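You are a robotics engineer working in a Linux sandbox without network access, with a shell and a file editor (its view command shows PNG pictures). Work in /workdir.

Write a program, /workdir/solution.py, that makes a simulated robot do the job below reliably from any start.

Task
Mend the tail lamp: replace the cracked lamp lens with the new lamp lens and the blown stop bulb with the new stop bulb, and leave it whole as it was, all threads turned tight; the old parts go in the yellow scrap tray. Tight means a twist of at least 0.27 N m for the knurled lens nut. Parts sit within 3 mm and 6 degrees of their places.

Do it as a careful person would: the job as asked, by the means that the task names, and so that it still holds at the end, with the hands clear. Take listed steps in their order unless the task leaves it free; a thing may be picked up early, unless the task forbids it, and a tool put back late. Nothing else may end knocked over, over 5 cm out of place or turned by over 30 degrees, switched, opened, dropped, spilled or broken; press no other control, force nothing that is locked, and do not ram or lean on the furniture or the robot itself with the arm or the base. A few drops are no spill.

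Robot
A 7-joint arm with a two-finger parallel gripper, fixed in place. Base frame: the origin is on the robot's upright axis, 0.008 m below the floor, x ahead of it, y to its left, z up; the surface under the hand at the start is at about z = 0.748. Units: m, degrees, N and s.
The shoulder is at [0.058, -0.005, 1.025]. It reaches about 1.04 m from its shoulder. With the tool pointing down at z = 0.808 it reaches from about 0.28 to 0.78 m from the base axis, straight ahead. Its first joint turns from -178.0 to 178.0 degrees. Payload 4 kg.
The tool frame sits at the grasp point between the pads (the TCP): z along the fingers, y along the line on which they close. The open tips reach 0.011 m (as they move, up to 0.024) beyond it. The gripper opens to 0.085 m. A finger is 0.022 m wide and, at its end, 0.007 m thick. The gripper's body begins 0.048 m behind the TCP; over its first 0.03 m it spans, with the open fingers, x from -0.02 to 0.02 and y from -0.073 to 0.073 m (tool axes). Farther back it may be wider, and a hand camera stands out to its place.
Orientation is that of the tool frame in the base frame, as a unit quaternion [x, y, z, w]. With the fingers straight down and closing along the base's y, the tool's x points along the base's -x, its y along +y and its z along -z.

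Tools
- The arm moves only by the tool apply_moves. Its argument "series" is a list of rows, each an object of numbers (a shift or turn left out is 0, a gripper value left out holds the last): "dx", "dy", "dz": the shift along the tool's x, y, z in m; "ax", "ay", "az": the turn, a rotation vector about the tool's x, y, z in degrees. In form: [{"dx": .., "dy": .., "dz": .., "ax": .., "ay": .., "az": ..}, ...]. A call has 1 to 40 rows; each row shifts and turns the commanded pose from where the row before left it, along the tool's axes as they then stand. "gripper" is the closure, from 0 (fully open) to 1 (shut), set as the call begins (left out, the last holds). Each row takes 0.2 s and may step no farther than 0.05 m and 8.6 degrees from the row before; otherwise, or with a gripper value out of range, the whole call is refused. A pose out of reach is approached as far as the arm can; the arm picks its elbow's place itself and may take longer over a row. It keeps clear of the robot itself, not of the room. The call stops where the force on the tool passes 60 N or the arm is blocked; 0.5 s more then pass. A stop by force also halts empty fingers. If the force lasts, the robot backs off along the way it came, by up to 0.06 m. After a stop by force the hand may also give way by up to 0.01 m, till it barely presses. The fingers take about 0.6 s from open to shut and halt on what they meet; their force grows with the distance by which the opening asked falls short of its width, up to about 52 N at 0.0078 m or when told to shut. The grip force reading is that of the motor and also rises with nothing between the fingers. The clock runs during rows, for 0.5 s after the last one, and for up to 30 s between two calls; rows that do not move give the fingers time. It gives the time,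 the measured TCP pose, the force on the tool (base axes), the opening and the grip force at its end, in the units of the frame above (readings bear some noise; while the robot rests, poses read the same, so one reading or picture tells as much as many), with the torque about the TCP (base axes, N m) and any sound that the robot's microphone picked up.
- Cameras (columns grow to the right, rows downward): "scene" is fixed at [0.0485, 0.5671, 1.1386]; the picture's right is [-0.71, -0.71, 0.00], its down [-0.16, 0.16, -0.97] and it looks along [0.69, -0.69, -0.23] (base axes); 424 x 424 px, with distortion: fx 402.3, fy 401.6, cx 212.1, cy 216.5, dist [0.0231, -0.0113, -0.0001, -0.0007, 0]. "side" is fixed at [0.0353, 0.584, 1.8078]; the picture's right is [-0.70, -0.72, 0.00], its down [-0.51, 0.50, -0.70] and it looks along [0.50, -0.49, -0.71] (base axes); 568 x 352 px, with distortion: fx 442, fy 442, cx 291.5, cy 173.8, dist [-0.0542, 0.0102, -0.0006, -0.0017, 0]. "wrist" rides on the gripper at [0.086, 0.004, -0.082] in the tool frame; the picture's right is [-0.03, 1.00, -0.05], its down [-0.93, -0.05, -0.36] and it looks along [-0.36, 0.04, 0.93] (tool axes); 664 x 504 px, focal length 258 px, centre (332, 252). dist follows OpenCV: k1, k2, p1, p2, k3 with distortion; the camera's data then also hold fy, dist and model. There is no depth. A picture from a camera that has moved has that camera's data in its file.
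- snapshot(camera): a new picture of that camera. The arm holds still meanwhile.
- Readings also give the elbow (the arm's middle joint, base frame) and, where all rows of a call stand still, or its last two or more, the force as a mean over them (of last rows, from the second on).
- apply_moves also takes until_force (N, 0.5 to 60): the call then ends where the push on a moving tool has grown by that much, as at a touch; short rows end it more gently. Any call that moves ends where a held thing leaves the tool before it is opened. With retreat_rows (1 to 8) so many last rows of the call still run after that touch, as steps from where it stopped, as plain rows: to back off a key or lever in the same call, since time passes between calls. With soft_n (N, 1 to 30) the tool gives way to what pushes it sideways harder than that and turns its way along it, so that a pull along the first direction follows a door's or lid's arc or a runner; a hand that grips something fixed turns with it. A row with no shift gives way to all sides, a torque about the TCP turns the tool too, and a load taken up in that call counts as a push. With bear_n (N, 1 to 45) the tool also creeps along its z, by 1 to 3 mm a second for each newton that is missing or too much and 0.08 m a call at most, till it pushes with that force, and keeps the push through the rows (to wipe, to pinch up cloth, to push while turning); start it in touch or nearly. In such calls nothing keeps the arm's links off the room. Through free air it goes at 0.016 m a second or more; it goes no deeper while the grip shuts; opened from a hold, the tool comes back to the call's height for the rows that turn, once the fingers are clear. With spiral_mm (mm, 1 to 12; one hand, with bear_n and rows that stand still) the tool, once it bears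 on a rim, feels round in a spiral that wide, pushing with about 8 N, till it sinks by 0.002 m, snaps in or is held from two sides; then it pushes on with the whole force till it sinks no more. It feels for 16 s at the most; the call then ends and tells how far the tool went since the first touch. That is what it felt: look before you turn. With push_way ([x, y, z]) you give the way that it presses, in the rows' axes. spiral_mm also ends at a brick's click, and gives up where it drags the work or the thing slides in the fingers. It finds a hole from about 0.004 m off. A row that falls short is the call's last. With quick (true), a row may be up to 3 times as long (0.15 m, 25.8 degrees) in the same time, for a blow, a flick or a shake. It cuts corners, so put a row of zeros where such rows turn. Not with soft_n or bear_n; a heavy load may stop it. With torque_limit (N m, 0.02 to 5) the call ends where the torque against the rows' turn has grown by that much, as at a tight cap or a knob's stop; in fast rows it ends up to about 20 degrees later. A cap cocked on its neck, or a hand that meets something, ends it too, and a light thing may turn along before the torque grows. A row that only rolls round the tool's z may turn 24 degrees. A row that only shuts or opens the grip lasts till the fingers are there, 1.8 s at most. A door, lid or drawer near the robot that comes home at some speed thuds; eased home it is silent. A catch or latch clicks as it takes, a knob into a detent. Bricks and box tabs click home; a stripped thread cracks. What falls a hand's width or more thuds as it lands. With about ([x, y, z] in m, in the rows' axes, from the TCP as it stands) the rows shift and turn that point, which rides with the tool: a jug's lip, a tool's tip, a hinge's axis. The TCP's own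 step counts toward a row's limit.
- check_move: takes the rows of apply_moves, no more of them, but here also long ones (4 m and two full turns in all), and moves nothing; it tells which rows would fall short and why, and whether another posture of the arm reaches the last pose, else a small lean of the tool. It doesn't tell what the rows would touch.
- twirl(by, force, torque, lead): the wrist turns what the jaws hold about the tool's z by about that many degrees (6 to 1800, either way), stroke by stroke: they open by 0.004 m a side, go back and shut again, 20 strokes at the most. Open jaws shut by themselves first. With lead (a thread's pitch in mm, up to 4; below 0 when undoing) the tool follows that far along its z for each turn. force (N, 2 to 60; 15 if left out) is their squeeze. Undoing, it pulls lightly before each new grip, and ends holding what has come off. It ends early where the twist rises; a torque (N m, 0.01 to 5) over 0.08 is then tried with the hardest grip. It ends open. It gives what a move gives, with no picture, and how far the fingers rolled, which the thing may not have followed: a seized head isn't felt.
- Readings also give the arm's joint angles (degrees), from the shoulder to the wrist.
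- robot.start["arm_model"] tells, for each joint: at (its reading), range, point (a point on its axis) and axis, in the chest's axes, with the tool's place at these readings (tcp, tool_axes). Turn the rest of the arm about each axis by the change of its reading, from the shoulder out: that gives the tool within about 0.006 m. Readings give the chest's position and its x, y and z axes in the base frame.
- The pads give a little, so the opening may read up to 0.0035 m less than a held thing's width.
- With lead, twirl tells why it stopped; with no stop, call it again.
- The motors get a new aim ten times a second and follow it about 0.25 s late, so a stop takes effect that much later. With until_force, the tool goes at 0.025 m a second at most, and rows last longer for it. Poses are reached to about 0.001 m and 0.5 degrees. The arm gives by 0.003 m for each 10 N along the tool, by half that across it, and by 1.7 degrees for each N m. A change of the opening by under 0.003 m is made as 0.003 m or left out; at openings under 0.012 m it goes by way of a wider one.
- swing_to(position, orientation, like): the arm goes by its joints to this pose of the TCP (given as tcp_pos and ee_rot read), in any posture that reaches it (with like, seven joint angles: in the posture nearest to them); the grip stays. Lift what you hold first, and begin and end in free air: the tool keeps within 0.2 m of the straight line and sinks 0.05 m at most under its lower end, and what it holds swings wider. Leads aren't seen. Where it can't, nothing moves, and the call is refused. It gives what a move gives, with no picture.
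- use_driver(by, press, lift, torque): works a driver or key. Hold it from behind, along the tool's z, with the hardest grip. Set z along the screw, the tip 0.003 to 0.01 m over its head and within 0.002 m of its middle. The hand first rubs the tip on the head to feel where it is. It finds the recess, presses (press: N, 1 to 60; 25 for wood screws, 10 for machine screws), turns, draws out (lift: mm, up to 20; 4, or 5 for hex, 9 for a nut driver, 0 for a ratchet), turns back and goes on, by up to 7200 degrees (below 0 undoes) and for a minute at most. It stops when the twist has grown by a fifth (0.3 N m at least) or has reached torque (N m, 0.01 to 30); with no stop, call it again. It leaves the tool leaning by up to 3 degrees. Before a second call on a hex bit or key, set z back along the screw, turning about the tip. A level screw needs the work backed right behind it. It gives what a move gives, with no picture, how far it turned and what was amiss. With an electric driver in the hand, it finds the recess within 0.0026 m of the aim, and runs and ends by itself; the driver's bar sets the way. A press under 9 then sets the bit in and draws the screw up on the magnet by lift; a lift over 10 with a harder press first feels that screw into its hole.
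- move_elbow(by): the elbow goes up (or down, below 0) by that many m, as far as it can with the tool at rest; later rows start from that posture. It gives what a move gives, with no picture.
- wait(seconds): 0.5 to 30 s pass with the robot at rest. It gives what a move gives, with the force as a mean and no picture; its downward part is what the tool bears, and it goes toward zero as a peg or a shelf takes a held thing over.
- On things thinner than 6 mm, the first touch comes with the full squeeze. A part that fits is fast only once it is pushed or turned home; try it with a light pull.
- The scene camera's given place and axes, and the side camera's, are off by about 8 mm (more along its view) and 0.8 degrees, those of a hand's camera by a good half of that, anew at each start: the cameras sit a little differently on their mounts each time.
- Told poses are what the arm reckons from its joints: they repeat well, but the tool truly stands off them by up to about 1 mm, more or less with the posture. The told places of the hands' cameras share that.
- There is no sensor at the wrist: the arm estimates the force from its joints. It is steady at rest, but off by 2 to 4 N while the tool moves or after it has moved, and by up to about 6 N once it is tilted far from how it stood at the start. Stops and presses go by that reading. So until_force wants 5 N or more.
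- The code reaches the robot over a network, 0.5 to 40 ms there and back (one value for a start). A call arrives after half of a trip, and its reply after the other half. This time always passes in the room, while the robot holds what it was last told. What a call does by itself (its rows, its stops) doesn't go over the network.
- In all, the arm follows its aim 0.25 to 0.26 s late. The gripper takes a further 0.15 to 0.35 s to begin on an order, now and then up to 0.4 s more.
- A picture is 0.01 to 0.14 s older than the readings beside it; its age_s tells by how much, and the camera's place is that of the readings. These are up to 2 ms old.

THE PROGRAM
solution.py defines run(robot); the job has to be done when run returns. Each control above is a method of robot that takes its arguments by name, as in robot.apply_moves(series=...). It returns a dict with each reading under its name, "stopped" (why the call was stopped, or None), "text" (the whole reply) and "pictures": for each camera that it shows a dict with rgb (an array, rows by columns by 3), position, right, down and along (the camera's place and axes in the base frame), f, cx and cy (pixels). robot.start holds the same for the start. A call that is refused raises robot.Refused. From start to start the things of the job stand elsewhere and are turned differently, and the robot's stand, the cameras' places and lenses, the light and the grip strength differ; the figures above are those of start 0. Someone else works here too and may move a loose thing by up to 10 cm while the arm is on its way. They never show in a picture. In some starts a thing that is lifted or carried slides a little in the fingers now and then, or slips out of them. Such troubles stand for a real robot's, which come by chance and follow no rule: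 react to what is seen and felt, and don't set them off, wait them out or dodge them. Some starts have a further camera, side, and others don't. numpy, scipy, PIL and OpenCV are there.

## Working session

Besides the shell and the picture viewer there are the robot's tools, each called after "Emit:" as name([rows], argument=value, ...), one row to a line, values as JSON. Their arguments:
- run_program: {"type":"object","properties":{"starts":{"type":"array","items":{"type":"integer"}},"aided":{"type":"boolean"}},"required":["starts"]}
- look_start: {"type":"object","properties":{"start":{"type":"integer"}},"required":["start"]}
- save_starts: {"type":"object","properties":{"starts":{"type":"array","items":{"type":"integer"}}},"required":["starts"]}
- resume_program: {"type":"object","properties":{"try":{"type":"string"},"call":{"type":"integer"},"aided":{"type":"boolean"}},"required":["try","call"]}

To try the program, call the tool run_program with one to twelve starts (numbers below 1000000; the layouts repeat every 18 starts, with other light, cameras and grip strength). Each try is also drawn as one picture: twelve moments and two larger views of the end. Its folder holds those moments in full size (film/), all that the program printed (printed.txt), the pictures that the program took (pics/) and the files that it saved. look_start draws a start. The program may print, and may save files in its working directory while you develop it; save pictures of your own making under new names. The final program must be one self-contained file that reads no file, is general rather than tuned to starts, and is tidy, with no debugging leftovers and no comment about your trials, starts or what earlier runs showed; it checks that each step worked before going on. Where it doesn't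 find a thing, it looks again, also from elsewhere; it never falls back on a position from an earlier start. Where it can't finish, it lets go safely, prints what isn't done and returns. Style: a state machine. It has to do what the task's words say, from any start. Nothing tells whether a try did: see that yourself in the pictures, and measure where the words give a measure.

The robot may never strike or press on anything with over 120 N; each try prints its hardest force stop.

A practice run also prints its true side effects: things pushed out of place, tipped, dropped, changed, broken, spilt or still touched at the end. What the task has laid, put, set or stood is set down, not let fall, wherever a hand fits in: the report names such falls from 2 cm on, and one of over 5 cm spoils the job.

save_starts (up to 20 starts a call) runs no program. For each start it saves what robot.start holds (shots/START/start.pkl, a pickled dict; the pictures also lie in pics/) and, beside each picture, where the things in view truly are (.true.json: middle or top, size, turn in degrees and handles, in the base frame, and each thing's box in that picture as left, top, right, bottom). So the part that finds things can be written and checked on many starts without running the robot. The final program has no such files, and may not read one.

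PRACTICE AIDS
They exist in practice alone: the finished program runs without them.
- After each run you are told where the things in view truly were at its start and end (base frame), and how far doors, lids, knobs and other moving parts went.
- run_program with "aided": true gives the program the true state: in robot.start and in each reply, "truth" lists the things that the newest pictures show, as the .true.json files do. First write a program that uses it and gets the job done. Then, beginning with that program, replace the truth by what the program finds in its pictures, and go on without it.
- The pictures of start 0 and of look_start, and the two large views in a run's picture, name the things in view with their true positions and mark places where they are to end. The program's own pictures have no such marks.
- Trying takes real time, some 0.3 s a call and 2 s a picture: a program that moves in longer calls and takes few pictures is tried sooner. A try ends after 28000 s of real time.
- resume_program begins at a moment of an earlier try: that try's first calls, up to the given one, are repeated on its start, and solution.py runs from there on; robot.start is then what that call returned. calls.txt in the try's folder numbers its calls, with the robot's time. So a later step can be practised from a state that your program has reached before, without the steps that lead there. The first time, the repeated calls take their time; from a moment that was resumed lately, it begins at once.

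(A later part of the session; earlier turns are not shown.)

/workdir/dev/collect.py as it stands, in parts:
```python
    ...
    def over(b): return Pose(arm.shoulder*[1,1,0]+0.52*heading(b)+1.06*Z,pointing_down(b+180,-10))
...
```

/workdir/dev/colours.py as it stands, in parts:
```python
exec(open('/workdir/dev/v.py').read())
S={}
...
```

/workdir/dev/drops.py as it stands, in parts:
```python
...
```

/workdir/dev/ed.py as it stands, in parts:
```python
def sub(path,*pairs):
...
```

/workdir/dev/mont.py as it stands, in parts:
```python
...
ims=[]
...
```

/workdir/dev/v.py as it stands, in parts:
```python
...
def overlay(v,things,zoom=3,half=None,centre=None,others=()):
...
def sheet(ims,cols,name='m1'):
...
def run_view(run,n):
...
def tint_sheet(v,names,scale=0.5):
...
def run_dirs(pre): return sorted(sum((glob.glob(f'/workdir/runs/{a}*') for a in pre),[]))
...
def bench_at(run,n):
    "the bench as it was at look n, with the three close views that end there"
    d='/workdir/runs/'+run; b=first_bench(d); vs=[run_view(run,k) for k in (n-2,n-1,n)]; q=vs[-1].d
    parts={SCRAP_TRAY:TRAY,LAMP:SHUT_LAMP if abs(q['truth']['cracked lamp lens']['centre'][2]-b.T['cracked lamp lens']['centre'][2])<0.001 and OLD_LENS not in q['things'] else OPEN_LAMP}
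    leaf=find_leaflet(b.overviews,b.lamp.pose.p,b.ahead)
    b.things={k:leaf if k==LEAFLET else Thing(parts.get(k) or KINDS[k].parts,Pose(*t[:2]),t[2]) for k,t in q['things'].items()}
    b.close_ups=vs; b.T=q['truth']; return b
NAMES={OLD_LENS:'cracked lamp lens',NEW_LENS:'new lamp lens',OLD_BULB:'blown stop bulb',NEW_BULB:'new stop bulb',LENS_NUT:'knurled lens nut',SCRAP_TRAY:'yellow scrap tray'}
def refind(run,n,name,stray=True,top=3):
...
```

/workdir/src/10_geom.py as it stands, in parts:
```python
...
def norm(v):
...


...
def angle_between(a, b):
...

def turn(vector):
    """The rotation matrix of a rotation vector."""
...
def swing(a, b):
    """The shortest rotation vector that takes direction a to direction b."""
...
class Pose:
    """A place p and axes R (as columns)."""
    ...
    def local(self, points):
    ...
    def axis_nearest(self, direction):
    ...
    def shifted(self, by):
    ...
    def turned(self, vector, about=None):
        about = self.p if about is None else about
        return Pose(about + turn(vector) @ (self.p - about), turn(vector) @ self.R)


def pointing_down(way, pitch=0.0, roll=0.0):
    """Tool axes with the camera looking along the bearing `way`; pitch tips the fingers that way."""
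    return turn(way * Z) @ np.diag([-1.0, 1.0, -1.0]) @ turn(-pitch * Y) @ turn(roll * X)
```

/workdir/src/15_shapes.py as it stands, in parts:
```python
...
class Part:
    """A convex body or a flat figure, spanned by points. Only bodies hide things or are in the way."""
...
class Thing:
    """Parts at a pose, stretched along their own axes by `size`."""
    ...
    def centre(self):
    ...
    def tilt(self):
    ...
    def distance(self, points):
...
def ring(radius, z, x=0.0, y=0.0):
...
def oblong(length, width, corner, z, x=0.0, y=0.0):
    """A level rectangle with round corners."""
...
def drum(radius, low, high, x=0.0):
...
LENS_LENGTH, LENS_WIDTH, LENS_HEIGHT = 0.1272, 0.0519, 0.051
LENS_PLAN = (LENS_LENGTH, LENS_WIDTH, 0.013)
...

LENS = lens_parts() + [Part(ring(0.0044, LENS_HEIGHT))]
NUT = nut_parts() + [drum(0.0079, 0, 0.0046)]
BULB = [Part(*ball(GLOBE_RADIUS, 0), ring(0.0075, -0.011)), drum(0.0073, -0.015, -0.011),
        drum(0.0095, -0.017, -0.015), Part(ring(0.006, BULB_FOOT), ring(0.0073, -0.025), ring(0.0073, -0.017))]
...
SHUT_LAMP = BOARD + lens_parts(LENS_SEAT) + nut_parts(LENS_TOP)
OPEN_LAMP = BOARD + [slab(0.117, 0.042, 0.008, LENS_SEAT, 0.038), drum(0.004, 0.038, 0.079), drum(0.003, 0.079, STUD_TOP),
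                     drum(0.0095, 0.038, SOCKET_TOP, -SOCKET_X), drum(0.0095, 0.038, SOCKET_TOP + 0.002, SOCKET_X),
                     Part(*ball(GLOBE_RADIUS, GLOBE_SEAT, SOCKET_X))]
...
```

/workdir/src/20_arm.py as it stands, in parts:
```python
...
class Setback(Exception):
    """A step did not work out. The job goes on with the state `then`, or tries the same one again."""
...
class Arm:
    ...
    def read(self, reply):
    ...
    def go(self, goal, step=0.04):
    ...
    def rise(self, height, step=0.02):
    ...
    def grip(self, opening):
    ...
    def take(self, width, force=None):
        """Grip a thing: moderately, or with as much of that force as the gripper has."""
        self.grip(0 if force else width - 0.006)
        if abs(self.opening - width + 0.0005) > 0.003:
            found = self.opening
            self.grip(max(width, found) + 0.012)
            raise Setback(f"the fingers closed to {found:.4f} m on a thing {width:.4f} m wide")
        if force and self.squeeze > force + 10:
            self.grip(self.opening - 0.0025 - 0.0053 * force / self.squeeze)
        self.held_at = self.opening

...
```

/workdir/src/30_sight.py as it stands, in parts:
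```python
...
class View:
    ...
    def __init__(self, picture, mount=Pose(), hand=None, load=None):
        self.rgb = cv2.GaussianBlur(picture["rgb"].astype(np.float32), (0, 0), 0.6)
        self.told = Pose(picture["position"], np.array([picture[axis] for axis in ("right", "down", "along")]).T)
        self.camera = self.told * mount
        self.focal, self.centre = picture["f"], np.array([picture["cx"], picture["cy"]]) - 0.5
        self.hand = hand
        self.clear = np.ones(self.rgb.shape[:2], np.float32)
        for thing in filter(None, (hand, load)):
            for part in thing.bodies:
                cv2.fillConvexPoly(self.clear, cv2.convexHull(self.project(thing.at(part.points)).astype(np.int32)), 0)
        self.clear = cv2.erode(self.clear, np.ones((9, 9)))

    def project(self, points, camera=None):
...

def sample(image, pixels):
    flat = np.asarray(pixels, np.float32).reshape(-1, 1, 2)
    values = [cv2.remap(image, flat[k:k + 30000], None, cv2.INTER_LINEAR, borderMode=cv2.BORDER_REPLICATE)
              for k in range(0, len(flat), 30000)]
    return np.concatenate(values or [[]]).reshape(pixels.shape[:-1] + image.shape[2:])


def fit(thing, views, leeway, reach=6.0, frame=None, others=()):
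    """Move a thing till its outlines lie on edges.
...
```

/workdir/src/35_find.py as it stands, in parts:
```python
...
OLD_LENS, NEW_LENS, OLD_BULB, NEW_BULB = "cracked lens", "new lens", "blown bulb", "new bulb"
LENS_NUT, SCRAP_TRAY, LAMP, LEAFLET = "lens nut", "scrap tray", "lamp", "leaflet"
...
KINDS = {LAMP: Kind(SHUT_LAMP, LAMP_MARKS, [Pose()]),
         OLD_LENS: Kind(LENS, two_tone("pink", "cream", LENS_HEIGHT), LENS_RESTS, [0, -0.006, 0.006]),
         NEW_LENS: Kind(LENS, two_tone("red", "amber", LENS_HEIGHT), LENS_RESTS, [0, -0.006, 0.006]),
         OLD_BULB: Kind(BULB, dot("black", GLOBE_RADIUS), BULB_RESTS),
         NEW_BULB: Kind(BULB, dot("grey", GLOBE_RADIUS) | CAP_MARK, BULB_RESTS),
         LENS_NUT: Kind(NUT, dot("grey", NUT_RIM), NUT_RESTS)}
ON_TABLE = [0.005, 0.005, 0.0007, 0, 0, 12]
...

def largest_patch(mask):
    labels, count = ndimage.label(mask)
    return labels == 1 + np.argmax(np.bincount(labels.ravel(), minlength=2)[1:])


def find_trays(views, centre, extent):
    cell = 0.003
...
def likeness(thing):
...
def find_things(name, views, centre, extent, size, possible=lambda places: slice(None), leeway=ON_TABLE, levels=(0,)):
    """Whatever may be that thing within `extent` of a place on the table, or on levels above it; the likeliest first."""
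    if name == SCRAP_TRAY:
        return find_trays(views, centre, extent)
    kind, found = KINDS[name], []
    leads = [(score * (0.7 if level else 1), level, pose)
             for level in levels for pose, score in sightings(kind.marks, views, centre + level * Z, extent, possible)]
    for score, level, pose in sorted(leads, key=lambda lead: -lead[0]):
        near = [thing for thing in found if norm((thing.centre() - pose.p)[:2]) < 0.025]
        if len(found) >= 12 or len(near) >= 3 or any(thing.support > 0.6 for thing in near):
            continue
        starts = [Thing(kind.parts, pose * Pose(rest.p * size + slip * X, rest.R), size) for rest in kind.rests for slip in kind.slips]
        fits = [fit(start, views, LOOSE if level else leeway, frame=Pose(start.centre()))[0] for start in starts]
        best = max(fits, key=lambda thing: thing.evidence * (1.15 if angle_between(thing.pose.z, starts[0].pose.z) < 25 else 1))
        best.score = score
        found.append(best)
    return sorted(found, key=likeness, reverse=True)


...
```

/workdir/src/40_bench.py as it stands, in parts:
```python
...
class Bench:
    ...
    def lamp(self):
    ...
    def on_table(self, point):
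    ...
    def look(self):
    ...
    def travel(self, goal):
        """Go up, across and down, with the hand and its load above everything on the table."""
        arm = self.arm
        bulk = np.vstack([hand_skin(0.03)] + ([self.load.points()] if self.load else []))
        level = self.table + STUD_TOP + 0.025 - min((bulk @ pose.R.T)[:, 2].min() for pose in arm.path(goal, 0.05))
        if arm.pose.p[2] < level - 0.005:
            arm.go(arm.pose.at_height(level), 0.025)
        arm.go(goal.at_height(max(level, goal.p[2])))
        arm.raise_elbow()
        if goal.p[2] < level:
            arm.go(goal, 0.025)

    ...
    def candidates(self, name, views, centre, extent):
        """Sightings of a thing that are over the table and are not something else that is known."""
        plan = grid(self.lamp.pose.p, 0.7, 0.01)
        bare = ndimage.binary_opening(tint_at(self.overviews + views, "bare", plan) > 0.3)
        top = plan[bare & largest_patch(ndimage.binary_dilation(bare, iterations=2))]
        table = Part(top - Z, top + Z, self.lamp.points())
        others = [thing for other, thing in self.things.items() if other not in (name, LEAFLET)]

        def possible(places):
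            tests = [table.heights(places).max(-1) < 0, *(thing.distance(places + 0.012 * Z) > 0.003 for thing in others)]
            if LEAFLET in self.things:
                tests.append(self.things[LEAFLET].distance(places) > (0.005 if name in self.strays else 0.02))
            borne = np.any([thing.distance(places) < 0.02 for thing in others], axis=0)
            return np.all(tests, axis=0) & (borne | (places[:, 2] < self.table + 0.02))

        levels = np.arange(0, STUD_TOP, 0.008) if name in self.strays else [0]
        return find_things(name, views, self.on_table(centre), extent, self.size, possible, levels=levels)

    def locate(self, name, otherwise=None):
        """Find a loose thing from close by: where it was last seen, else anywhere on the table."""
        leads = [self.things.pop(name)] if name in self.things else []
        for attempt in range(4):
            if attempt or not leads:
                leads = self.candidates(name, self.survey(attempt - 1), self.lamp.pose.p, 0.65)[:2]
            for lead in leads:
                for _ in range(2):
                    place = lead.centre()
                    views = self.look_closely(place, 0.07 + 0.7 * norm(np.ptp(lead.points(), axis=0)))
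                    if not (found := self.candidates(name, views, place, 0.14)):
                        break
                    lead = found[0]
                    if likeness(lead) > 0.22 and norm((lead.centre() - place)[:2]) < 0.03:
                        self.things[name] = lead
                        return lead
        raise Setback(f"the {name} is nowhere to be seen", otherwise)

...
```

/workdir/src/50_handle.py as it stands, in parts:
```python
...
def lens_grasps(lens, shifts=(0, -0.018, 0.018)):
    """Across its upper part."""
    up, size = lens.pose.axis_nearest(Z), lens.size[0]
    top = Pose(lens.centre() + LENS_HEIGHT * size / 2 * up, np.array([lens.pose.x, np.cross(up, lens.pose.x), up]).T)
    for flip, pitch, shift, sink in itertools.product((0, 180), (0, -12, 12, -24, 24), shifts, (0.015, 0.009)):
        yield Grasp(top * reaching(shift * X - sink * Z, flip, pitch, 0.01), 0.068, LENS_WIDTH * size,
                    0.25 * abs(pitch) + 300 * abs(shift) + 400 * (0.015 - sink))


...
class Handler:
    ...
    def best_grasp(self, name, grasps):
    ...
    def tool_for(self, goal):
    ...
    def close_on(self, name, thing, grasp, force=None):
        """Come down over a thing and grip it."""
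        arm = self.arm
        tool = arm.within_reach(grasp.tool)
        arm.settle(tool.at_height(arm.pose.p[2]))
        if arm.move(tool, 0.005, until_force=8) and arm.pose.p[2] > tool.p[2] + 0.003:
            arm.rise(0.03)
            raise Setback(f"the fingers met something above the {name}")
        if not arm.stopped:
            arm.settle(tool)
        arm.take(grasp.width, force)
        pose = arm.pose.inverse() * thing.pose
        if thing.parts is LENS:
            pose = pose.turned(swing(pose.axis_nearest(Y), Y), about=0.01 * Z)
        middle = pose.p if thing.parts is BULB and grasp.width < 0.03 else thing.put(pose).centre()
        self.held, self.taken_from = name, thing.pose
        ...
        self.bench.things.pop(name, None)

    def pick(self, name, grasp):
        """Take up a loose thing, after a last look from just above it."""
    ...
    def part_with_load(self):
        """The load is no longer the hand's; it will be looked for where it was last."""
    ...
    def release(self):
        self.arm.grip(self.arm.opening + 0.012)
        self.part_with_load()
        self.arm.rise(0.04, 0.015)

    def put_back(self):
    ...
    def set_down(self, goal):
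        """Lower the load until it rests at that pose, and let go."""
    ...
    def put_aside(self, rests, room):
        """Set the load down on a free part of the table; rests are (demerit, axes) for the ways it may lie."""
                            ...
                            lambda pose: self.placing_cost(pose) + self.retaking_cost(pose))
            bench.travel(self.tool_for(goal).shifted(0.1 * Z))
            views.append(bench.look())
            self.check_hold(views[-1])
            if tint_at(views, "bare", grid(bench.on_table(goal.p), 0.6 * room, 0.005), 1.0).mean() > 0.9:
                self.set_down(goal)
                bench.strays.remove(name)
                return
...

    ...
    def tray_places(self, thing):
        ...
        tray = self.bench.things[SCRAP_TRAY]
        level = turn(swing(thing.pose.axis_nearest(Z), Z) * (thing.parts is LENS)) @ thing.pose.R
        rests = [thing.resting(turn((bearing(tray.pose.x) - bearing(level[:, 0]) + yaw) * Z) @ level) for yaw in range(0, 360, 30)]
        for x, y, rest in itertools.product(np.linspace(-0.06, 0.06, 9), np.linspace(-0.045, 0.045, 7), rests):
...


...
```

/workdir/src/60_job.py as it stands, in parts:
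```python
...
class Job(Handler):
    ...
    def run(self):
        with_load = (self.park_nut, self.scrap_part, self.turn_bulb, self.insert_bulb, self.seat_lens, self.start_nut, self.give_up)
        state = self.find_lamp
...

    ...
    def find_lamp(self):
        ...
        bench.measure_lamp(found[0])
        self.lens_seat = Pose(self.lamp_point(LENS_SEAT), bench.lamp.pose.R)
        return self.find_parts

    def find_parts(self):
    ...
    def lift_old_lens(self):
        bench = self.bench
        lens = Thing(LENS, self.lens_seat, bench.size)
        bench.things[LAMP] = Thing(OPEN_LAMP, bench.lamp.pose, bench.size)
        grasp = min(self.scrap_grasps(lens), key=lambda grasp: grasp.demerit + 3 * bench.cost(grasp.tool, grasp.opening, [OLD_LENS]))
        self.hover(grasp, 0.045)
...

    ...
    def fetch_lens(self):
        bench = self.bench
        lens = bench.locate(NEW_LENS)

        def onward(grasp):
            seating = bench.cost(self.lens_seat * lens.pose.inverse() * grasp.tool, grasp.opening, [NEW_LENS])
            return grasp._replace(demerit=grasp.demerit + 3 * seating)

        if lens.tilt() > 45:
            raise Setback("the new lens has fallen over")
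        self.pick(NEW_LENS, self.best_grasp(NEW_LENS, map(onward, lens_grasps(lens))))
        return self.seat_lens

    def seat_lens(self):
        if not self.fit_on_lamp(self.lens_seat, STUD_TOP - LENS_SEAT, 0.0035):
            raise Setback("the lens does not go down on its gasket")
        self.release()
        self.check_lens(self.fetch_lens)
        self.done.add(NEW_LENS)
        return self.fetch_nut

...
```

```bash
cd /workdir && for r in 57 59; do grep -E "LOOK|CAND lens nut|GRASP lens nut|HOLD lens nut|HOLD cracked|STATE (park|fetch)_nut" runs/023_start$r/log.txt | awk '/LOOK/{l=$4;next}{$1="";print "L" l,$0}' | sed "s/'//g; s/err //g" | cut -c1-170; done; python dev/mont.py m1 3 0.62 - runs/023_start58/x_01[012].png runs/023_start59/x_01[345].png
```

```text
L9  #83 STATE park_nut cpu 9
L9  #85 STATE fetch_nut cpu 9
L12  #92 CAND lens nut [[127.3 94.7 16.2] tilt 53.8/180 sup 0.36 sc 0.38, [123.8 94.8 9.8] tilt 62.2/180 sup 0.36 sc 0.34, [233.5 34.4 8.2] tilt 94.1/180 sup 0.52 sc 0.16
L15  #103 CAND lens nut [[117.1 101.9 0.6] tilt 20.1/180 sup 0.61 sc 0.34, [231. 22.9 19. ] tilt 74.2/180 sup 0.35 sc 0.26, [218.2 -1.2 36.5] tilt 60.3/180 sup 0.35 sc 0.
L15  #103 GRASP lens nut cost 0.2 demerit 0.0 lean 0.0 bench 0.0 0.038 [ -3. 45. 0. 100. -0. 35. -42.]
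L17  #116 HOLD lens nut before [ 11.6 -155.9 -41.4] tilt 20.1/180 after [ 6.8 -155.8 -35.7] tilt 20.5/180 [-6. 3.2 32. ] sup 0.52
L17  #116 STATE park_nut cpu 28
L18  #120 HOLD lens nut before [ 98.2 -44.7 -101.7] tilt 20.6/180 after [ 98.3 -44.6 -101.6] tilt 20.4/180 [-5.7 3.3 32.1] sup 0.41
L23  #154 HOLD cracked lens before [ -1.5 0.9 -19.6] tilt 2.6/0 after [-0.4 0.5 1.3] tilt 1.6/0 [ 1.4 -0.9 65.7] sup 0.72
L28  #173 HOLD cracked lens before [0.1 0.3 0.7] tilt 2.3/0 after [-0.2 -0. 1.3] tilt 1.2/0 [-0.1 -0.8 46.5] sup 0.71
L29  #177 HOLD cracked lens before [-0. 0. 1.] tilt 0.2/1 after [-0.7 0.3 0.8] tilt 0.3/1 [-0.8 -0.7 46.3] sup 0.74
L33  #187 HOLD cracked lens before [-0.9 0.1 -5. ] tilt 0.1/1 after [-0. -0.2 0.4] tilt 0.9/1 [ 0.2 -0.6 51.7] sup 0.76
L9  #77 STATE park_nut cpu 11
L9  #80 STATE fetch_nut cpu 12
L12  #87 CAND lens nut [[173.4 150.8 7.4] tilt 54.9/90 sup 0.43 sc 0.20, [258.5 213.8 95.5] tilt 55.2/90 sup 0.32 sc 0.23, [ 79.4 224.1 8.3] tilt 4.9/90 sup 0.28 sc 0.23]
L15  #98 CAND lens nut [[ 91. 249.4 -0.7] tilt 90.0/90 sup 0.36 sc 0.37, [277.8 223.4 82.8] tilt 49.1/90 sup 0.35 sc 0.31, [190.7 290.7 27.2] tilt 12.7/90 sup 0.32 sc 0.3
L18  #105 CAND lens nut [[-1.8 -1.2 -3.2] tilt 180.0/90 sup 0.44 sc 0.58, [ 5.2 2.4 12.1] tilt 167.6/90 sup 0.54 sc 0.38, [2.2 0.7 4. ] tilt 169.3/90 sup 0.52 sc 0.41]
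L21  #116 CAND lens nut [[ 0.3 0.1 -0.4] tilt 90.0/90 sup 0.52 sc 0.73, [ 0.3 0.2 -0.4] tilt 89.5/90 sup 0.52 sc 0.46, [ -8.4 -138.6 15.7] tilt 46.4/90 sup 0.29 sc 0.45]
L21  #116 GRASP lens nut cost 3.9 demerit 3.0 lean 0.0 bench 0.0 0.038 [36. 55. 0. 86. 13. 72. 14.]
L23  #127 HOLD lens nut before [-0.1 0.4 1. ] tilt 90.0/90 after [ 0.4 0.2 -0. ] tilt 90.1/90 [-5.8 -0.1 21.7] sup 0.76
L23  #127 STATE park_nut cpu 51
L24  #131 HOLD lens nut before [-0.7 0.3 0. ] tilt 5.5/5 after [-0.6 0.4 0.2] tilt 5.7/5 [-5.7 -0. 21.8] sup 0.55
L25  #135 HOLD lens nut before [-0.4 -0.2 0.6] tilt 5.0/4 after [-0.4 -0.1 0.6] tilt 4.0/4 [-5.6 0.1 22. ] sup 0.64
L26  #139 HOLD lens nut before [-0.3 0.7 0.1] tilt 5.3/6 after [-0.2 0.7 0.3] tilt 5.1/6 [-5.5 0. 22.2] sup 0.64
L27  #144 HOLD lens nut before [ 0.6 -0.9 1.5] tilt 5.3/6 after [-0.2 -0.5 1. ] tilt 4.7/6 [-6.3 0.4 21.7] sup 0.60
L27  #144 STATE park_nut cpu 54
L28  #149 HOLD lens nut before [-0.4 0.4 0.6] tilt 3.7/5 after [-0.1 -0. 0.7] tilt 4.5/5 [-6. 0. 21.7] sup 0.58
L29  #154 HOLD lens nut before [-0.2 0.1 0.1] tilt 3.8/4 after [-0.2 0.1 0.1] tilt 3.4/4 [-6. -0. 21.8] sup 0.65
L30  #158 HOLD lens nut before [-0.6 0.3 0.4] tilt 3.7/5 after [-0.8 0.3 0.1] tilt 3.6/5 [-6.2 0.1 21.5] sup 0.65
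L31  #162 HOLD lens nut before [0. 0.4 0.1] tilt 3.7/5 after [0. 0.3 0.4] tilt 4.6/5 [-6.3 -0. 21.7] sup 0.63
L39  #204 HOLD cracked lens before [ 0. -0.1 -5.5] tilt 5.4/6 after [ 0.9 -0.6 0.6] tilt 5.6/6 [ 1. -0.5 53. ] sup 0.73
L40  #208 HOLD cracked lens before [-0.2 -0.3 0.8] tilt 0.6/1 after [-0.4 0.3 1.3] tilt 0.7/1 [ 0.9 0. 53.4] sup 0.70
L80  #403 STATE fetch_nut cpu 163
L83  #414 CAND lens nut [[ 0.7 0. -1. ] tilt 0.0/0 sup 0.68 sc 0.90, [138. -23.3 1.1] tilt 90.0/0 sup 0.31 sc 0.37, [118.6 -42.2 -1.5] tilt 180.0/0 sup 0.26 sc 0.38]
L83  #414 GRASP lens nut cost 0.0 demerit 0.0 lean 0.0 bench 0.0 0.038 [65. 50. 0. 84. -0. 46. -5.]
L85  #425 HOLD lens nut before [-0. 0.8 0.3] tilt 0.0/0 after [-0.1 0.8 1. ] tilt 0.2/0 [-0.1 0. 28.4] sup 0.73
L86  #430 HOLD lens nut before [-0.2 0.1 0.9] tilt 0.0/0 after [-0.6 0.3 1.4] tilt 0.4/0 [-0.5 0.3 28.9] sup 0.82
```

View /workdir/pics/m1.png

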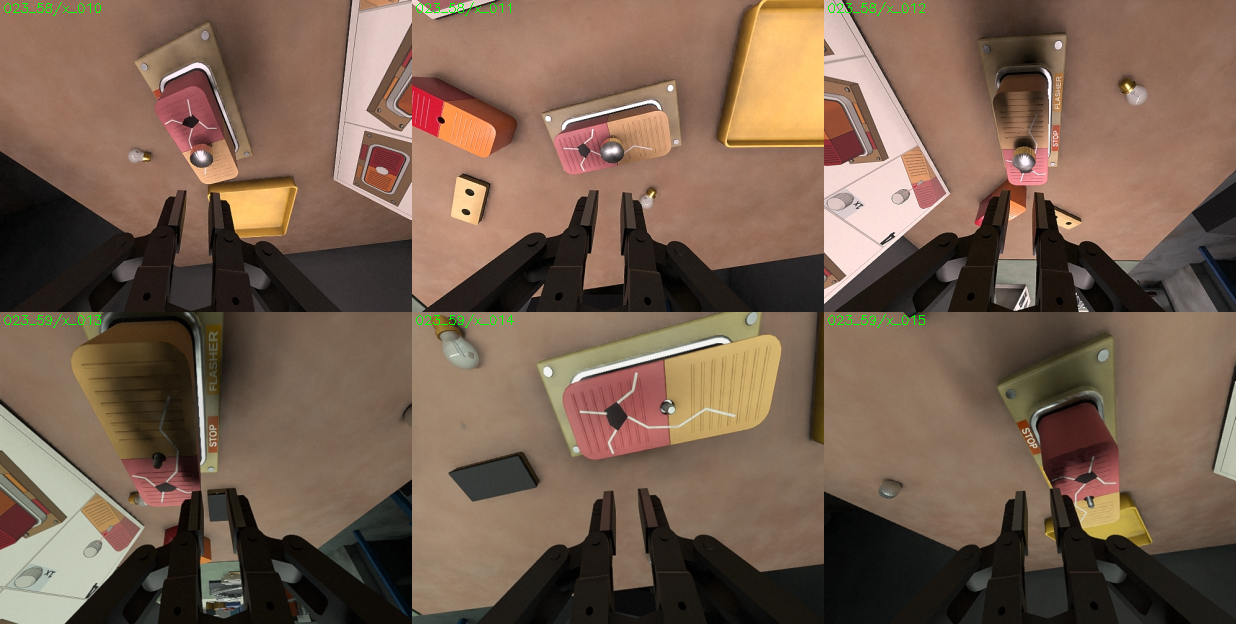

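```bash
cd /workdir && python - <<'E'
exec(open('dev/v.py').read())
ims=[]
for n in (24,26): ims+=tint_sheet(run_view('023_start59',n),('bare',),0.48)
for r,n in (('023_start56',55),('023_start56',56),('023_start56',57),('023_start57',82)): ims+=tint_sheet(run_view(r,n),(),0.48)
sheet(ims,4)
E
```

```text
(no output)
```

View /workdir/pics/m1.png

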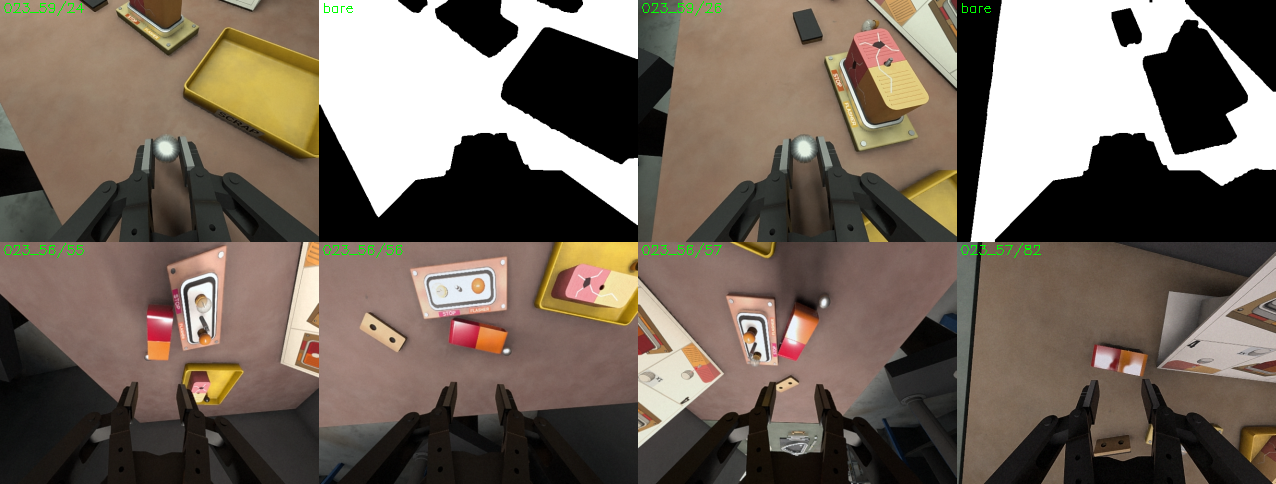

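```bash
cd /workdir && python - <<'E'
exec(open('/workdir/dev/ed.py').read())
sub('src/35_find.py','''def largest_patch(mask):
    labels, count = ndimage.label(mask)
    return labels == 1 + np.argmax(np.bincount(labels.ravel(), minlength=2)[1:])


''','',
'''    return sorted(found, key=likeness, reverse=True)
''','''    found.sort(key=likeness, reverse=True)
    return [thing for rank, thing in enumerate(found) if all(norm(thing.centre() - better.centre()) > 0.025 for better in found[:rank])]
''')
sub('src/30_sight.py','''        self.clear = cv2.erode(self.clear, np.ones((9, 9)))
''','''        self.clear = largest_patch(cv2.erode(self.clear, np.ones((9, 9)))).astype(np.float32)
''','''def sample(image''','''def largest_patch(mask):
    labels, _ = ndimage.label(mask)
    return labels == 1 + np.argmax(np.bincount(labels.ravel(), minlength=2)[1:])


def sample(image''')
sub('src/40_bench.py','''        others = [thing for other, thing in self.things.items() if other not in (name, LEAFLET)]
''','''        others = [thing for other, thing in self.things.items() if other not in (name, LEAFLET)]
''','''        return find_things(name, views, self.on_table(centre), extent, self.size, possible, levels=levels)
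''','''        found = find_things(name, views, self.on_table(centre), extent, self.size, possible, levels=levels)
        return [thing for thing in found
                if all(other.distance(thing.centre()) > (0.005 if other.parts in (BULB, NUT) else -0.005) for other in others)]
''','self.lamp.pose.p, 0.65)[:2]','self.lamp.pose.p, 0.65)[:3]','likeness(lead) > 0.22 and','likeness(lead) > 0.34 - 0.04 * attempt and')
sub('src/50_handle.py','(0.015, 0.009)):','(0.021, 0.015, 0.009)):','''                    0.25 * abs(pitch) + 300 * abs(shift) + 400 * (0.015 - sink))''','''                    0.25 * abs(pitch) + 300 * abs(shift) + 300 * (0.021 - sink if lens.tilt() < 45 else sink))''',
'''    """Across its upper part."""''','''    """Across its upper part: deep, or by the finger tips if it has to be turned over."""''',
'''        self.arm.grip(self.arm.opening + 0.012)
        self.part_with_load()
        self.arm.rise(0.04, 0.015)
''','''        arm = self.arm
        arm.grip(arm.opening + 0.012)
        self.part_with_load()
        arm.go(arm.pose.shifted(-0.045 * arm.pose.z), 0.012)
''',
'''            bench.travel(self.tool_for(goal).shifted(0.1 * Z))
            views.append(bench.look())
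''','''            tool = self.tool_for(goal).shifted(0.1 * Z)
            bench.travel(tool.turned(swing(tool.z, -Z)))
            views.append(bench.look())
''','''                self.set_down(goal)
                bench.strays''','''                bench.travel(tool)
                self.set_down(goal)
                bench.strays''',
'''        level = turn(swing(thing.pose.axis_nearest(Z), Z) * (thing.parts is LENS)) @ thing.pose.R
''','''        level = thing.pose.squared(Z).R if thing.parts is LENS else thing.pose.R
''','''pose.turned(swing(pose.axis_nearest(Y), Y), about=0.01 * Z)''','''pose.squared(Y, about=0.01 * Z)''')
sub('src/10_geom.py','''turn(vector) @ self.R)
''','''turn(vector) @ self.R)

    def squared(self, direction, about=None):
        """Turned so that one of its axes lies along a direction."""
        return self.turned(swing(self.axis_nearest(direction), direction), about)
''')
sub('src/60_job.py','''bench.lamp.pose.R)
        return self.find_parts''','''bench.lamp.pose.R)
        bench.things = {LAMP: Thing(OPEN_LAMP, bench.lamp.pose, bench.size), OLD_LENS: Thing(LENS, self.lens_seat, bench.size)}
        return self.find_parts''',
'''        lens = Thing(LENS, self.lens_seat, bench.size)
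        bench.things[LAMP] = Thing(OPEN_LAMP, bench.lamp.pose, bench.size)
''','''        lens = Thing(LENS, self.lens_seat, bench.size)
''',
'''        if lens.tilt() > 45:
            raise Setback("the new lens has fallen over")
        self.pick(NEW_LENS, self.best_grasp(NEW_LENS, map(onward, lens_grasps(lens))))
        return self.seat_lens
''','''        self.pick(NEW_LENS, self.best_grasp(NEW_LENS, map(onward, lens_grasps(lens))))
        return self.seat_lens

    def right_lens(self):
        """Stand a fallen lens on a long edge, so far over that it settles on its next face."""
        lying = self.taken_from.squared(Z)
        rests = [turn(yaw * Z) @ turn(roll * lying.x) @ lying.R for yaw in range(0, 360, 20) for roll in (-63, 63)]
        self.put_aside([(angle_between(R[:, 2], Z), R) for R in rests], 0.1)
        return self.fetch_lens
''','''        lens = bench.locate(NEW_LENS)
''','''        lens = bench.locate(NEW_LENS)
        if lens.tilt() > 45:
            self.pick(NEW_LENS, self.best_grasp(NEW_LENS, lens_grasps(lens)))
            return self.right_lens
''','''        with_load = (self.park_nut, self.scrap_part, self.turn_bulb, self.insert_bulb, self.seat_lens, self.start_nut, self.give_up)''',
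'''        with_load = (self.park_nut, self.scrap_part, self.turn_bulb, self.insert_bulb, self.right_lens, self.seat_lens,
                     self.start_nut, self.give_up)''')
sub('dev/v.py',"""LAMP:SHUT_LAMP if abs(q['truth']['cracked lamp lens']['centre'][2]-b.T['cracked lamp lens']['centre'][2])<0.001 and OLD_LENS not in q['things'] else OPEN_LAMP}""","LAMP:OPEN_LAMP}")
exec(open('/workdir/dev/v.py').read())
for r,n in (('56',12),('58',12),('58',15),('57',15),('59',15),('59',21)): refind('023_start'+r,n,LENS_NUT,top=4)
E
sh dev/build.sh dev "dict(unscrew_nut=1,fetch_lens=1,delay=(1.5,4))"
```

```text
023_start56 12 lens nut tilt 0 h 96 9s | e1.9 t1 0.76 0.53 | e39.2 t84 0.39 0.29 | e70.5 t89 0.39 0.24 | e87.1 t104 0.34 0.28
023_start58 12 lens nut tilt 0 h 103 9s | e0.8 t1 0.81 0.56 | e43.9 t93 0.42 0.28 | e85.2 t95 0.37 0.26 | e88.1 t82 0.34 0.29
023_start58 15 lens nut tilt 0 h 103 11s | e11.9 t104 0.62 0.59 | e56.8 t65 0.33 0.36 | e79.9 t82 0.35 0.26 | e57.9 t106 0.31 0.30
023_start57 15 lens nut tilt 180 h 9 5s | e0.8 t180 0.65 0.87 | e146.8 t43 0.21 0.21 | e107.7 t25 0.16 0.16 | e138.9 t0 0.14 0.20
023_start59 15 lens nut tilt 90 h 13 3s | e0.5 t90 0.69 0.88 | e34.2 t96 0.28 0.06
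023_start59 21 lens nut tilt 90 h 13 9s | e0.5 t90 0.52 0.71 | e139.2 t46 0.30 0.44 | e114.9 t50 0.26 0.55 | e136.8 t90 0.20 0.42
1599 solution.py
```

Emit:
run_program(starts=[56,57,58,60], aided=true)

```text
start 56: the program ran to its end; ended at 707 s after 439 calls; force stops 0; side effects: none; picture: runs/024_start56/film.png
truly, at the start (base frame, m): new lamp lens middle [0.391, 0.265, 0.768], turned -51.0 degrees; new stop bulb middle [0.654, 0.247, 0.753], turned -27.0 degrees; knurled lens nut middle [0.561, 0.457, 0.833], turned -41.0 degrees; cracked lamp lens middle [0.561, 0.457, 0.799], turned -41.0 degrees; yellow scrap tray top [0.771, 0.28, 0.748], turned -57.0 degrees
truly, at the end (base frame, m): new lamp lens middle [0.561, 0.457, 0.799], turned -41.0 degrees; new stop bulb middle [0.536, 0.479, 0.8], turned 113.0 degrees; knurled lens nut middle [0.561, 0.457, 0.833], turned -73.0 degrees; cracked lamp lens middle [0.742, 0.279, 0.772], turned 123.0 degrees; blown stop bulb middle [0.751, 0.344, 0.758], turned 136.0 degrees; yellow scrap tray top [0.771, 0.28, 0.748], turned -57.0 degrees; bulb holder block middle [0.366, 0.537, 0.749], turned -88.0 degrees; yellow scrap tray middle [0.771, 0.28, 0.76], turned -57.0 degrees
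park_nut: it slipped out of the fingers
seat_lens: it slipped out of the fingers

start 57: the program ran to its end; ended at 558 s after 343 calls; force stops 0; side effects: none; picture: runs/024_start57/film.png
truly, at the start (base frame, m): new lamp lens middle [0.811, 0.03, 0.755], turned -90.0 degrees; new stop bulb middle [0.535, -0.022, 0.74], turned -159.0 degrees; knurled lens nut middle [0.679, -0.151, 0.821], turned -104.0 degrees; cracked lamp lens middle [0.679, -0.151, 0.787], turned -104.0 degrees; yellow scrap tray top [0.618, -0.407, 0.735], turned -89.0 degrees; bulb holder block middle [0.655, 0.041, 0.754], turned -80.0 degrees
truly, at the end (base frame, m): new lamp lens middle [0.813, 0.03, 0.755], turned -90.0 degrees; new stop bulb middle [0.687, -0.118, 0.787], turned 103.0 degrees; amber flasher bulb middle [0.67, -0.183, 0.787], turned -104.0 degrees; knurled lens nut middle [0.53, -0.14, 0.739], turned 145.0 degrees; cracked lamp lens middle [0.619, -0.394, 0.759], turned 151.0 degrees; blown stop bulb middle [0.589, -0.468, 0.754], turned 107.0 degrees; yellow scrap tray top [0.618, -0.407, 0.735], turned -89.0 degrees; yellow scrap tray middle [0.618, -0.407, 0.747], turned -89.0 degrees; bulb holder block middle [0.655, 0.041, 0.754], turned -80.0 degrees
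park_nut: it slipped out of the fingers
fetch_lens: the fingers closed to 0.0532 m on a thing 0.0504 m wide
fetch_lens: the fingers closed to 0.0535 m on a thing 0.0504 m wide
fetch_lens: the fingers closed to 0.0532 m on a thing 0.0504 m wide
fetch_lens: the fingers closed to 0.0532 m on a thing 0.0504 m wide
fetch_lens: the fingers closed to 0.0535 m on a thing 0.0504 m wide
Not done: the new lens is not on the lamp.
Not done: the lens nut is not tight on the new lens.

start 58: the program ran to its end; ended at 789 s after 451 calls; force stops 0; side effects: none; picture: runs/024_start58/film.png
truly, at the start (base frame, m): new lamp lens middle [0.751, 0.14, 0.775], turned -122.0 degrees; new stop bulb middle [0.594, -0.129, 0.76], turned -88.0 degrees; knurled lens nut middle [0.723, -0.072, 0.842], turned -78.0 degrees; cracked lamp lens middle [0.723, -0.072, 0.807], turned -78.0 degrees; yellow scrap tray top [0.779, -0.333, 0.753], turned -91.0 degrees; bulb holder block middle [0.598, 0.196, 0.755], turned -28.0 degrees
truly, at the end (base frame, m): new lamp lens middle [0.593, -0.242, 0.775], turned 158.0 degrees; new stop bulb middle [0.716, -0.038, 0.808], turned 64.0 degrees; amber flasher bulb middle [0.73, -0.106, 0.808], turned -78.0 degrees; knurled lens nut middle [0.554, -0.012, 0.759], turned -8.0 degrees; cracked lamp lens middle [0.781, -0.289, 0.778], turned 179.0 degrees; blown stop bulb middle [0.741, -0.364, 0.772], turned -139.0 degrees; yellow scrap tray top [0.779, -0.333, 0.753], turned -91.0 degrees; yellow scrap tray middle [0.779, -0.333, 0.763], turned -91.0 degrees
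park_nut: it slipped out of the fingers
seat_lens: it slipped out of the fingers
seat_lens: the lens does not go down on its gasket
seat_lens: the lens does not go down on its gasket
seat_lens: the lens does not go down on its gasket
seat_lens: the lens does not go down on its gasket
Not done: the new lens is not on the lamp.
Not done: the lens nut is not tight on the new lens.

start 60: the program ran to its end; ended at 1217 s after 741 calls; force stops 0; side effects: none; picture: runs/024_start60/film.png
truly, at the start (base frame, m): new lamp lens middle [0.706, 0.336, 0.761], turned -63.0 degrees; new stop bulb middle [0.573, 0.288, 0.746], turned -29.0 degrees; knurled lens nut middle [0.674, 0.226, 0.83], turned -52.0 degrees; cracked lamp lens middle [0.674, 0.226, 0.795], turned -52.0 degrees; yellow scrap tray top [0.866, 0.021, 0.74], turned -47.0 degrees; bulb holder block middle [0.463, 0.411, 0.742], turned -101.0 degrees
truly, at the end (base frame, m): 
park_nut: it slipped out of the fingers
seat_lens: it slipped out of the fingers
start_nut: the nut does not find the stud
start_nut: the nut does not find the stud
start_nut: the nut does not find the stud
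start_nut: the nut does not find the stud
start_nut: the nut does not find the stud
Not done: the lens nut is not tight on the new lens.
```

```bash
cd /workdir && python dev/drops.py 024 100
```

```text
## 024_start56
#78 FORCED DROP lens nut travel 146
   L12 #84 CAND lens nut [[-0.5 0.6 -2. ] t1.0/0 0.81 0.54, [-53.8 44.2 -73.4] t59.7/0 0.38 0.27, [ 38.4 17
#279 FORCED DROP new lens travel 156
   L46 #285 CAND new lens [[-0.8 0.7 -2.8] t0.0/0 0.87 0.69]
## 024_start57
#91 FORCED DROP lens nut travel 141
   L12 #98 CAND lens nut [[ 0.6 -0.3 -0.4] t90.0/90 0.53 0.73, [138.7 -18.4 18.4] t103.6/90 0.41 0.17, [132
   L15 #109 CAND lens nut [[ 0.6 -0.2 -0.3] t90.0/90 0.53 0.68, [140.7 -9.4 15.5] t47.6/90 0.56 0.28, [134.
  #268 EXC fetch_lens Setback('the fingers closed to 0.0532 m on a thing 0.0504 m wide')
   L41 #275 CAND new lens [[ 0.2 0.3 -0.3] t0.0/0 0.86 0.31]
  #289 EXC fetch_lens Setback('the fingers closed to 0.0535 m on a thing 0.0504 m wide')
   L45 #296 CAND new lens [[-0.4 0.6 -0.3] t0.0/0 0.87 0.31, [-21.7 14.8 0.2] t0.0/0 0.14 0.12]
  #305 EXC fetch_lens Setback('the fingers closed to 0.0532 m on a thing 0.0504 m wide')
  #338 EXC fetch_lens Setback('the fingers closed to 0.0535 m on a thing 0.0504 m wide')
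## 024_start58
#91 FORCED DROP lens nut travel 144
   L12 #98 CAND lens nut [[ 0.4 0.4 -0.7] t3.1/0 0.74 0.56, [ 2. -48.6 -54.2] t106.6/0 0.39 0.29, [ -2.7 -6
#281 FORCED DROP new lens travel 165
   L45 #287 CAND new lens [[-0.8 0.5 -3.2] t0.0/180 0.75 0.49, [ 23.6 -28.4 11.6] t105.7/180 0.29 0.09, [43
   L48 #293 CAND new lens [[-0.6 -0.5 -2.8] t0.0/180 0.62 0.55, [-20.4 -17.3 -2.6] t90.0/180 0.44 0.19, [-1
  #336 EXC seat_lens Setback('the lens does not go down on its gasket')
  #372 EXC seat_lens Setback('the lens does not go down on its gasket')
## 024_start60
#85 FORCED DROP lens nut travel 145
   L12 #92 CAND lens nut [[ 0.6 -0.8 -1.4] t0.0/180 0.65 0.93, [65. 75.6 17.2] t80.1/180 0.32 0.15, [102.6 
   L15 #103 CAND lens nut [[ 0.4 -0.7 -2.4] t0.0/180 0.60 0.89, [ 78.2 109.8 76.4] t45.5/180 0.32 0.35, [78
#296 FORCED DROP new lens travel 165
   L48 #302 CAND new lens [[ 0.7 -1. -1.9] t90.0/90 0.85 0.67, [14.8 39.9 -1.2] t0.0/90 0.18 0.29, [-21.9 7
   L51 #308 CAND new lens [[ 0.4 -0.2 -0.5] t90.0/90 0.83 0.44, [16. 41.8 -1. ] t0.0/90 0.23 0.22, [43.4 12
  #432 EXC start_nut Setback('the nut does not find the stud')
  #500 EXC start_nut Setback('the nut does not find the stud')
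```

```bash
cd /workdir && grep -E "LOOK|CAND lens nut" runs/024_start60/log.txt | awk '/LOOK/{l=$4;next}{print "L" l,$2,$6,$7,$8,$9,$10,$11,$12,$13}' | head -5;  grep -E "LOOK|CAND lens nut" runs/024_start56/log.txt | awk '/LOOK/{l=$4;next}{print "L" l,$2}' | tail -1; python - <<'E'
exec(open('dev/v.py').read())
ims=[]
for r,ns,name,half in (('024_start58',(44,46,47,48),NEW_LENS,0.075),('024_start60',(13,14,15,16),LENS_NUT,0.02),('022_start48',(86,87,88,89),LENS_NUT,0.02)):
    for n in ns:
        v=run_view(r,n); c=np.array(v.T[NAMES[name]]['centre']); ims.append(overlay(v,[],300,half*258/v.camera.local(c)[2]*1.1,v.project(c)))
sheet(ims,4)
E
```

```text
L12 #92 ['err [ 0.6 -0.8 -1.4] tilt 0.0/180 sup
L15 #103 ['err [ 0.4 -0.7 -2.4] tilt 0.0/180 sup
L69 #382 ['err [ 0.6 -0.5 -1.2] tilt 0.0/180 sup
L78 #455 ['err [ 0.6 -0.8 -1.5] tilt 0.0/180 sup
L87 #523 ['err [ 0. -0.7 -1.8] tilt 0.0/180 sup
L55 #323
```

View /workdir/pics/m1.png

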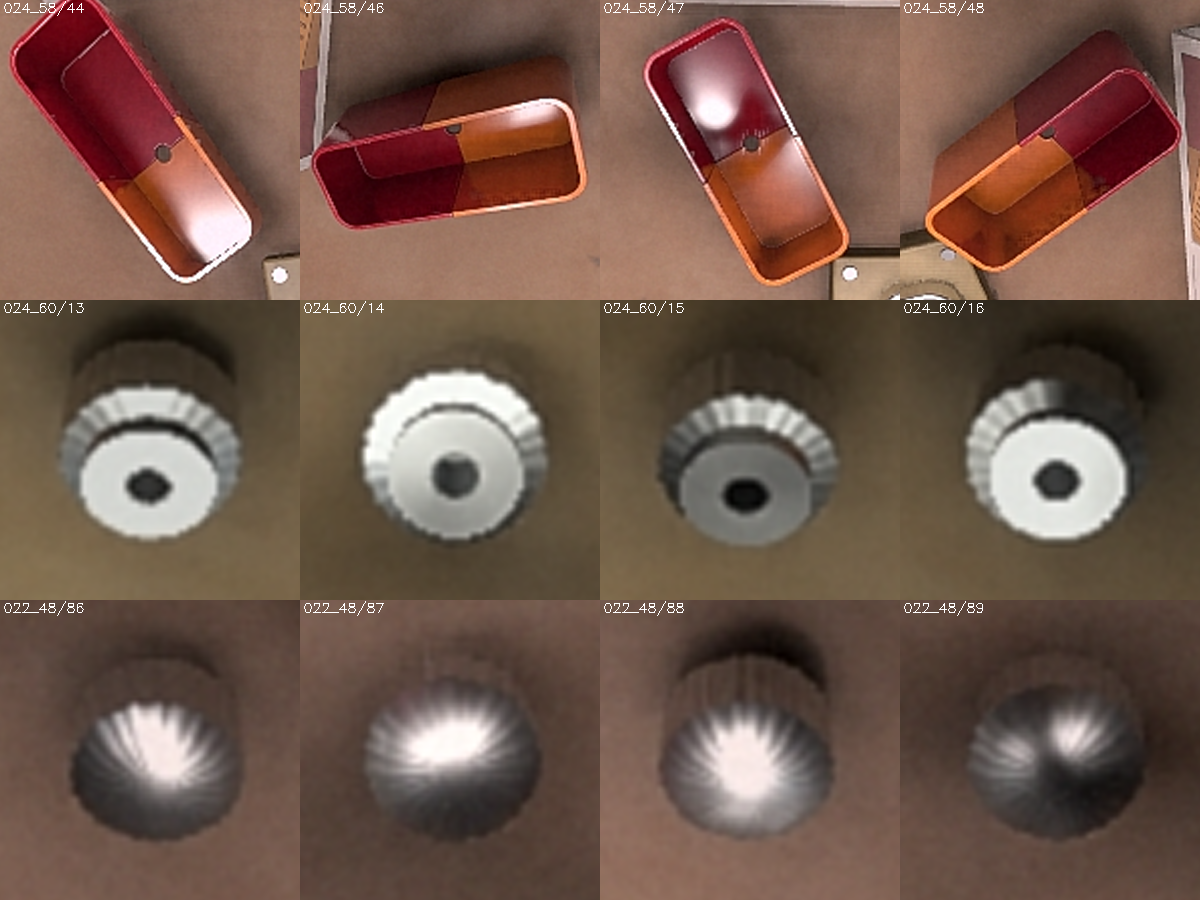

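```bash
cd /workdir && python - <<'E'
exec(open('/workdir/dev/ed.py').read())
sub('src/15_shapes.py','''[Part(ring(0.0044, LENS_HEIGHT))]''','''[Part(ring(0.0044, LENS_HEIGHT)), Part(oblong(*LENS_PLAN, 0)), Part(oblong(0.122, 0.0467, 0.0104, 0))]''',
'''[drum(0.0079, 0, 0.0046)]''','''[drum(0.0082, 0, 0.0046), Part(ring(0.0082, 0)), Part(ring(0.0028, 0))]''')
sub('src/50_handle.py','(0.021, 0.015, 0.009)):','(0.015, 0.009)):','300 * (0.021 - sink if','400 * (0.015 - sink if')
sub('src/20_arm.py','if abs(self.opening - width + 0.0005) > 0.003:','if abs(self.opening - width + 0.0005) > 0.002 + 0.05 * width:')
E
cat > dev/t7.py <<'E'
exec(open('/workdir/dev/v.py').read())
import re
# margins between the rests, at every close sighting of nut / new lens
jobs=[]
for d in run_dirs(sys.argv[1:]):
    look=0; cnt=Counter()
    for l in open(d+'/log.txt'):
        if ' LOOK ' in l: look=int(l.split()[3]); close='look_closely' in l
        for name in (LENS_NUT,NEW_LENS):
            m=re.search(f"CAND {name} .'err .([^\]]*). tilt [\d.]+/(\d+)",l)
            if m and close and norm(np.array(m[1].split(),float))<8:
                cnt[name,m[2]]+=1
                if cnt[name,m[2]]<=(1 if m[2]=='0' else 3): jobs.append((d.split('/')[-1],look,name))
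def one(j):
    run,n,name=j; vs=[run_view(run,k) for k in (n-2,n-1,n)]; t=vs[-1].T[NAMES[name]]; kind=KINDS[name]; size=vs[0].size
    h=t['centre'][2]-vs[0].table
    if h>0.035: return
    pose=Pose([*t['centre'][:2],vs[0].table],turn(t['yaw']*Z)); best={}
    for rest in kind.rests:
        s=Thing(kind.parts,pose*Pose(rest.p*size,rest.R),size); f=fit(s,vs,ON_TABLE,frame=Pose(s.centre()))[0]; k=round(f.tilt())
        best.setdefault(k,[]).append(f)
    k0=min(best,key=lambda k:abs(k-t['tilt'])); b=max(best[k0],key=lambda f:f.evidence)
    o=max((f for fs in best.values() for f in fs if angle_between(f.pose.z,b.pose.z)>30),key=lambda f:f.evidence)
    return (name,k0),(round(b.evidence/o.evidence,2),round(b.support,2),round(o.support,2),round(o.tilt()),run[:3]+'_'+run[9:],n)
from multiprocessing import Pool
cv2.setNumThreads(0); R={}
with Pool(2) as p:
    for r in p.imap(one,jobs):
        if r: R.setdefault(r[0],[]).append(r[1])
for k,v in sorted(R.items()): print(k,len(v),*[' '.join(map(str,x))+' |' for x in sorted(v)[:5]])
E
OMP_NUM_THREADS=1 OPENBLAS_NUM_THREADS=1 python dev/t7.py 019 020 022 023 024 2>&1 | grep -v Warn
```

```text
  m=re.search(f"CAND {name} .'err .([^\]]*). tilt [\d.]+/(\d+)",l)
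('lens nut', 0) 20 0.64 0.51 0.5 180 020_44 34 | 0.73 0.48 0.45 180 019_39 28 | 0.8 0.59 0.52 180 020_45 28 | 0.82 0.6 0.52 180 020_46 52 | 0.89 0.51 0.43 180 019_41 35 |
('lens nut', 90) 3 0.89 0.46 0.42 180 024_57 12 | 1.72 0.55 0.36 180 023_59 21 | 2.12 0.55 0.39 90 024_57 15 |
('lens nut', 180) 3 1.44 0.65 0.66 0 024_60 69 | 1.54 0.63 0.62 0 024_60 15 | 1.61 0.66 0.65 0 024_60 12 |
('new lens', 0) 26 1.31 0.8 0.7 90 019_38 28 | 1.35 0.79 0.62 180 023_56 46 | 1.35 0.89 0.75 90 020_49 28 | 1.37 0.82 0.64 180 024_56 41 | 1.38 0.73 0.57 180 019_41 28 |
('new lens', 90) 8 1.0 0.78 0.8 90 023_57 80 | 1.04 0.85 0.86 90 023_57 83 | 1.07 0.76 0.76 90 023_56 54 | 1.09 0.88 0.87 90 024_60 48 | 1.11 0.82 0.81 90 024_60 51 |
('new lens', 180) 2 1.49 0.83 0.75 0 024_58 45 | 1.54 0.71 0.64 0 024_58 48 |
```

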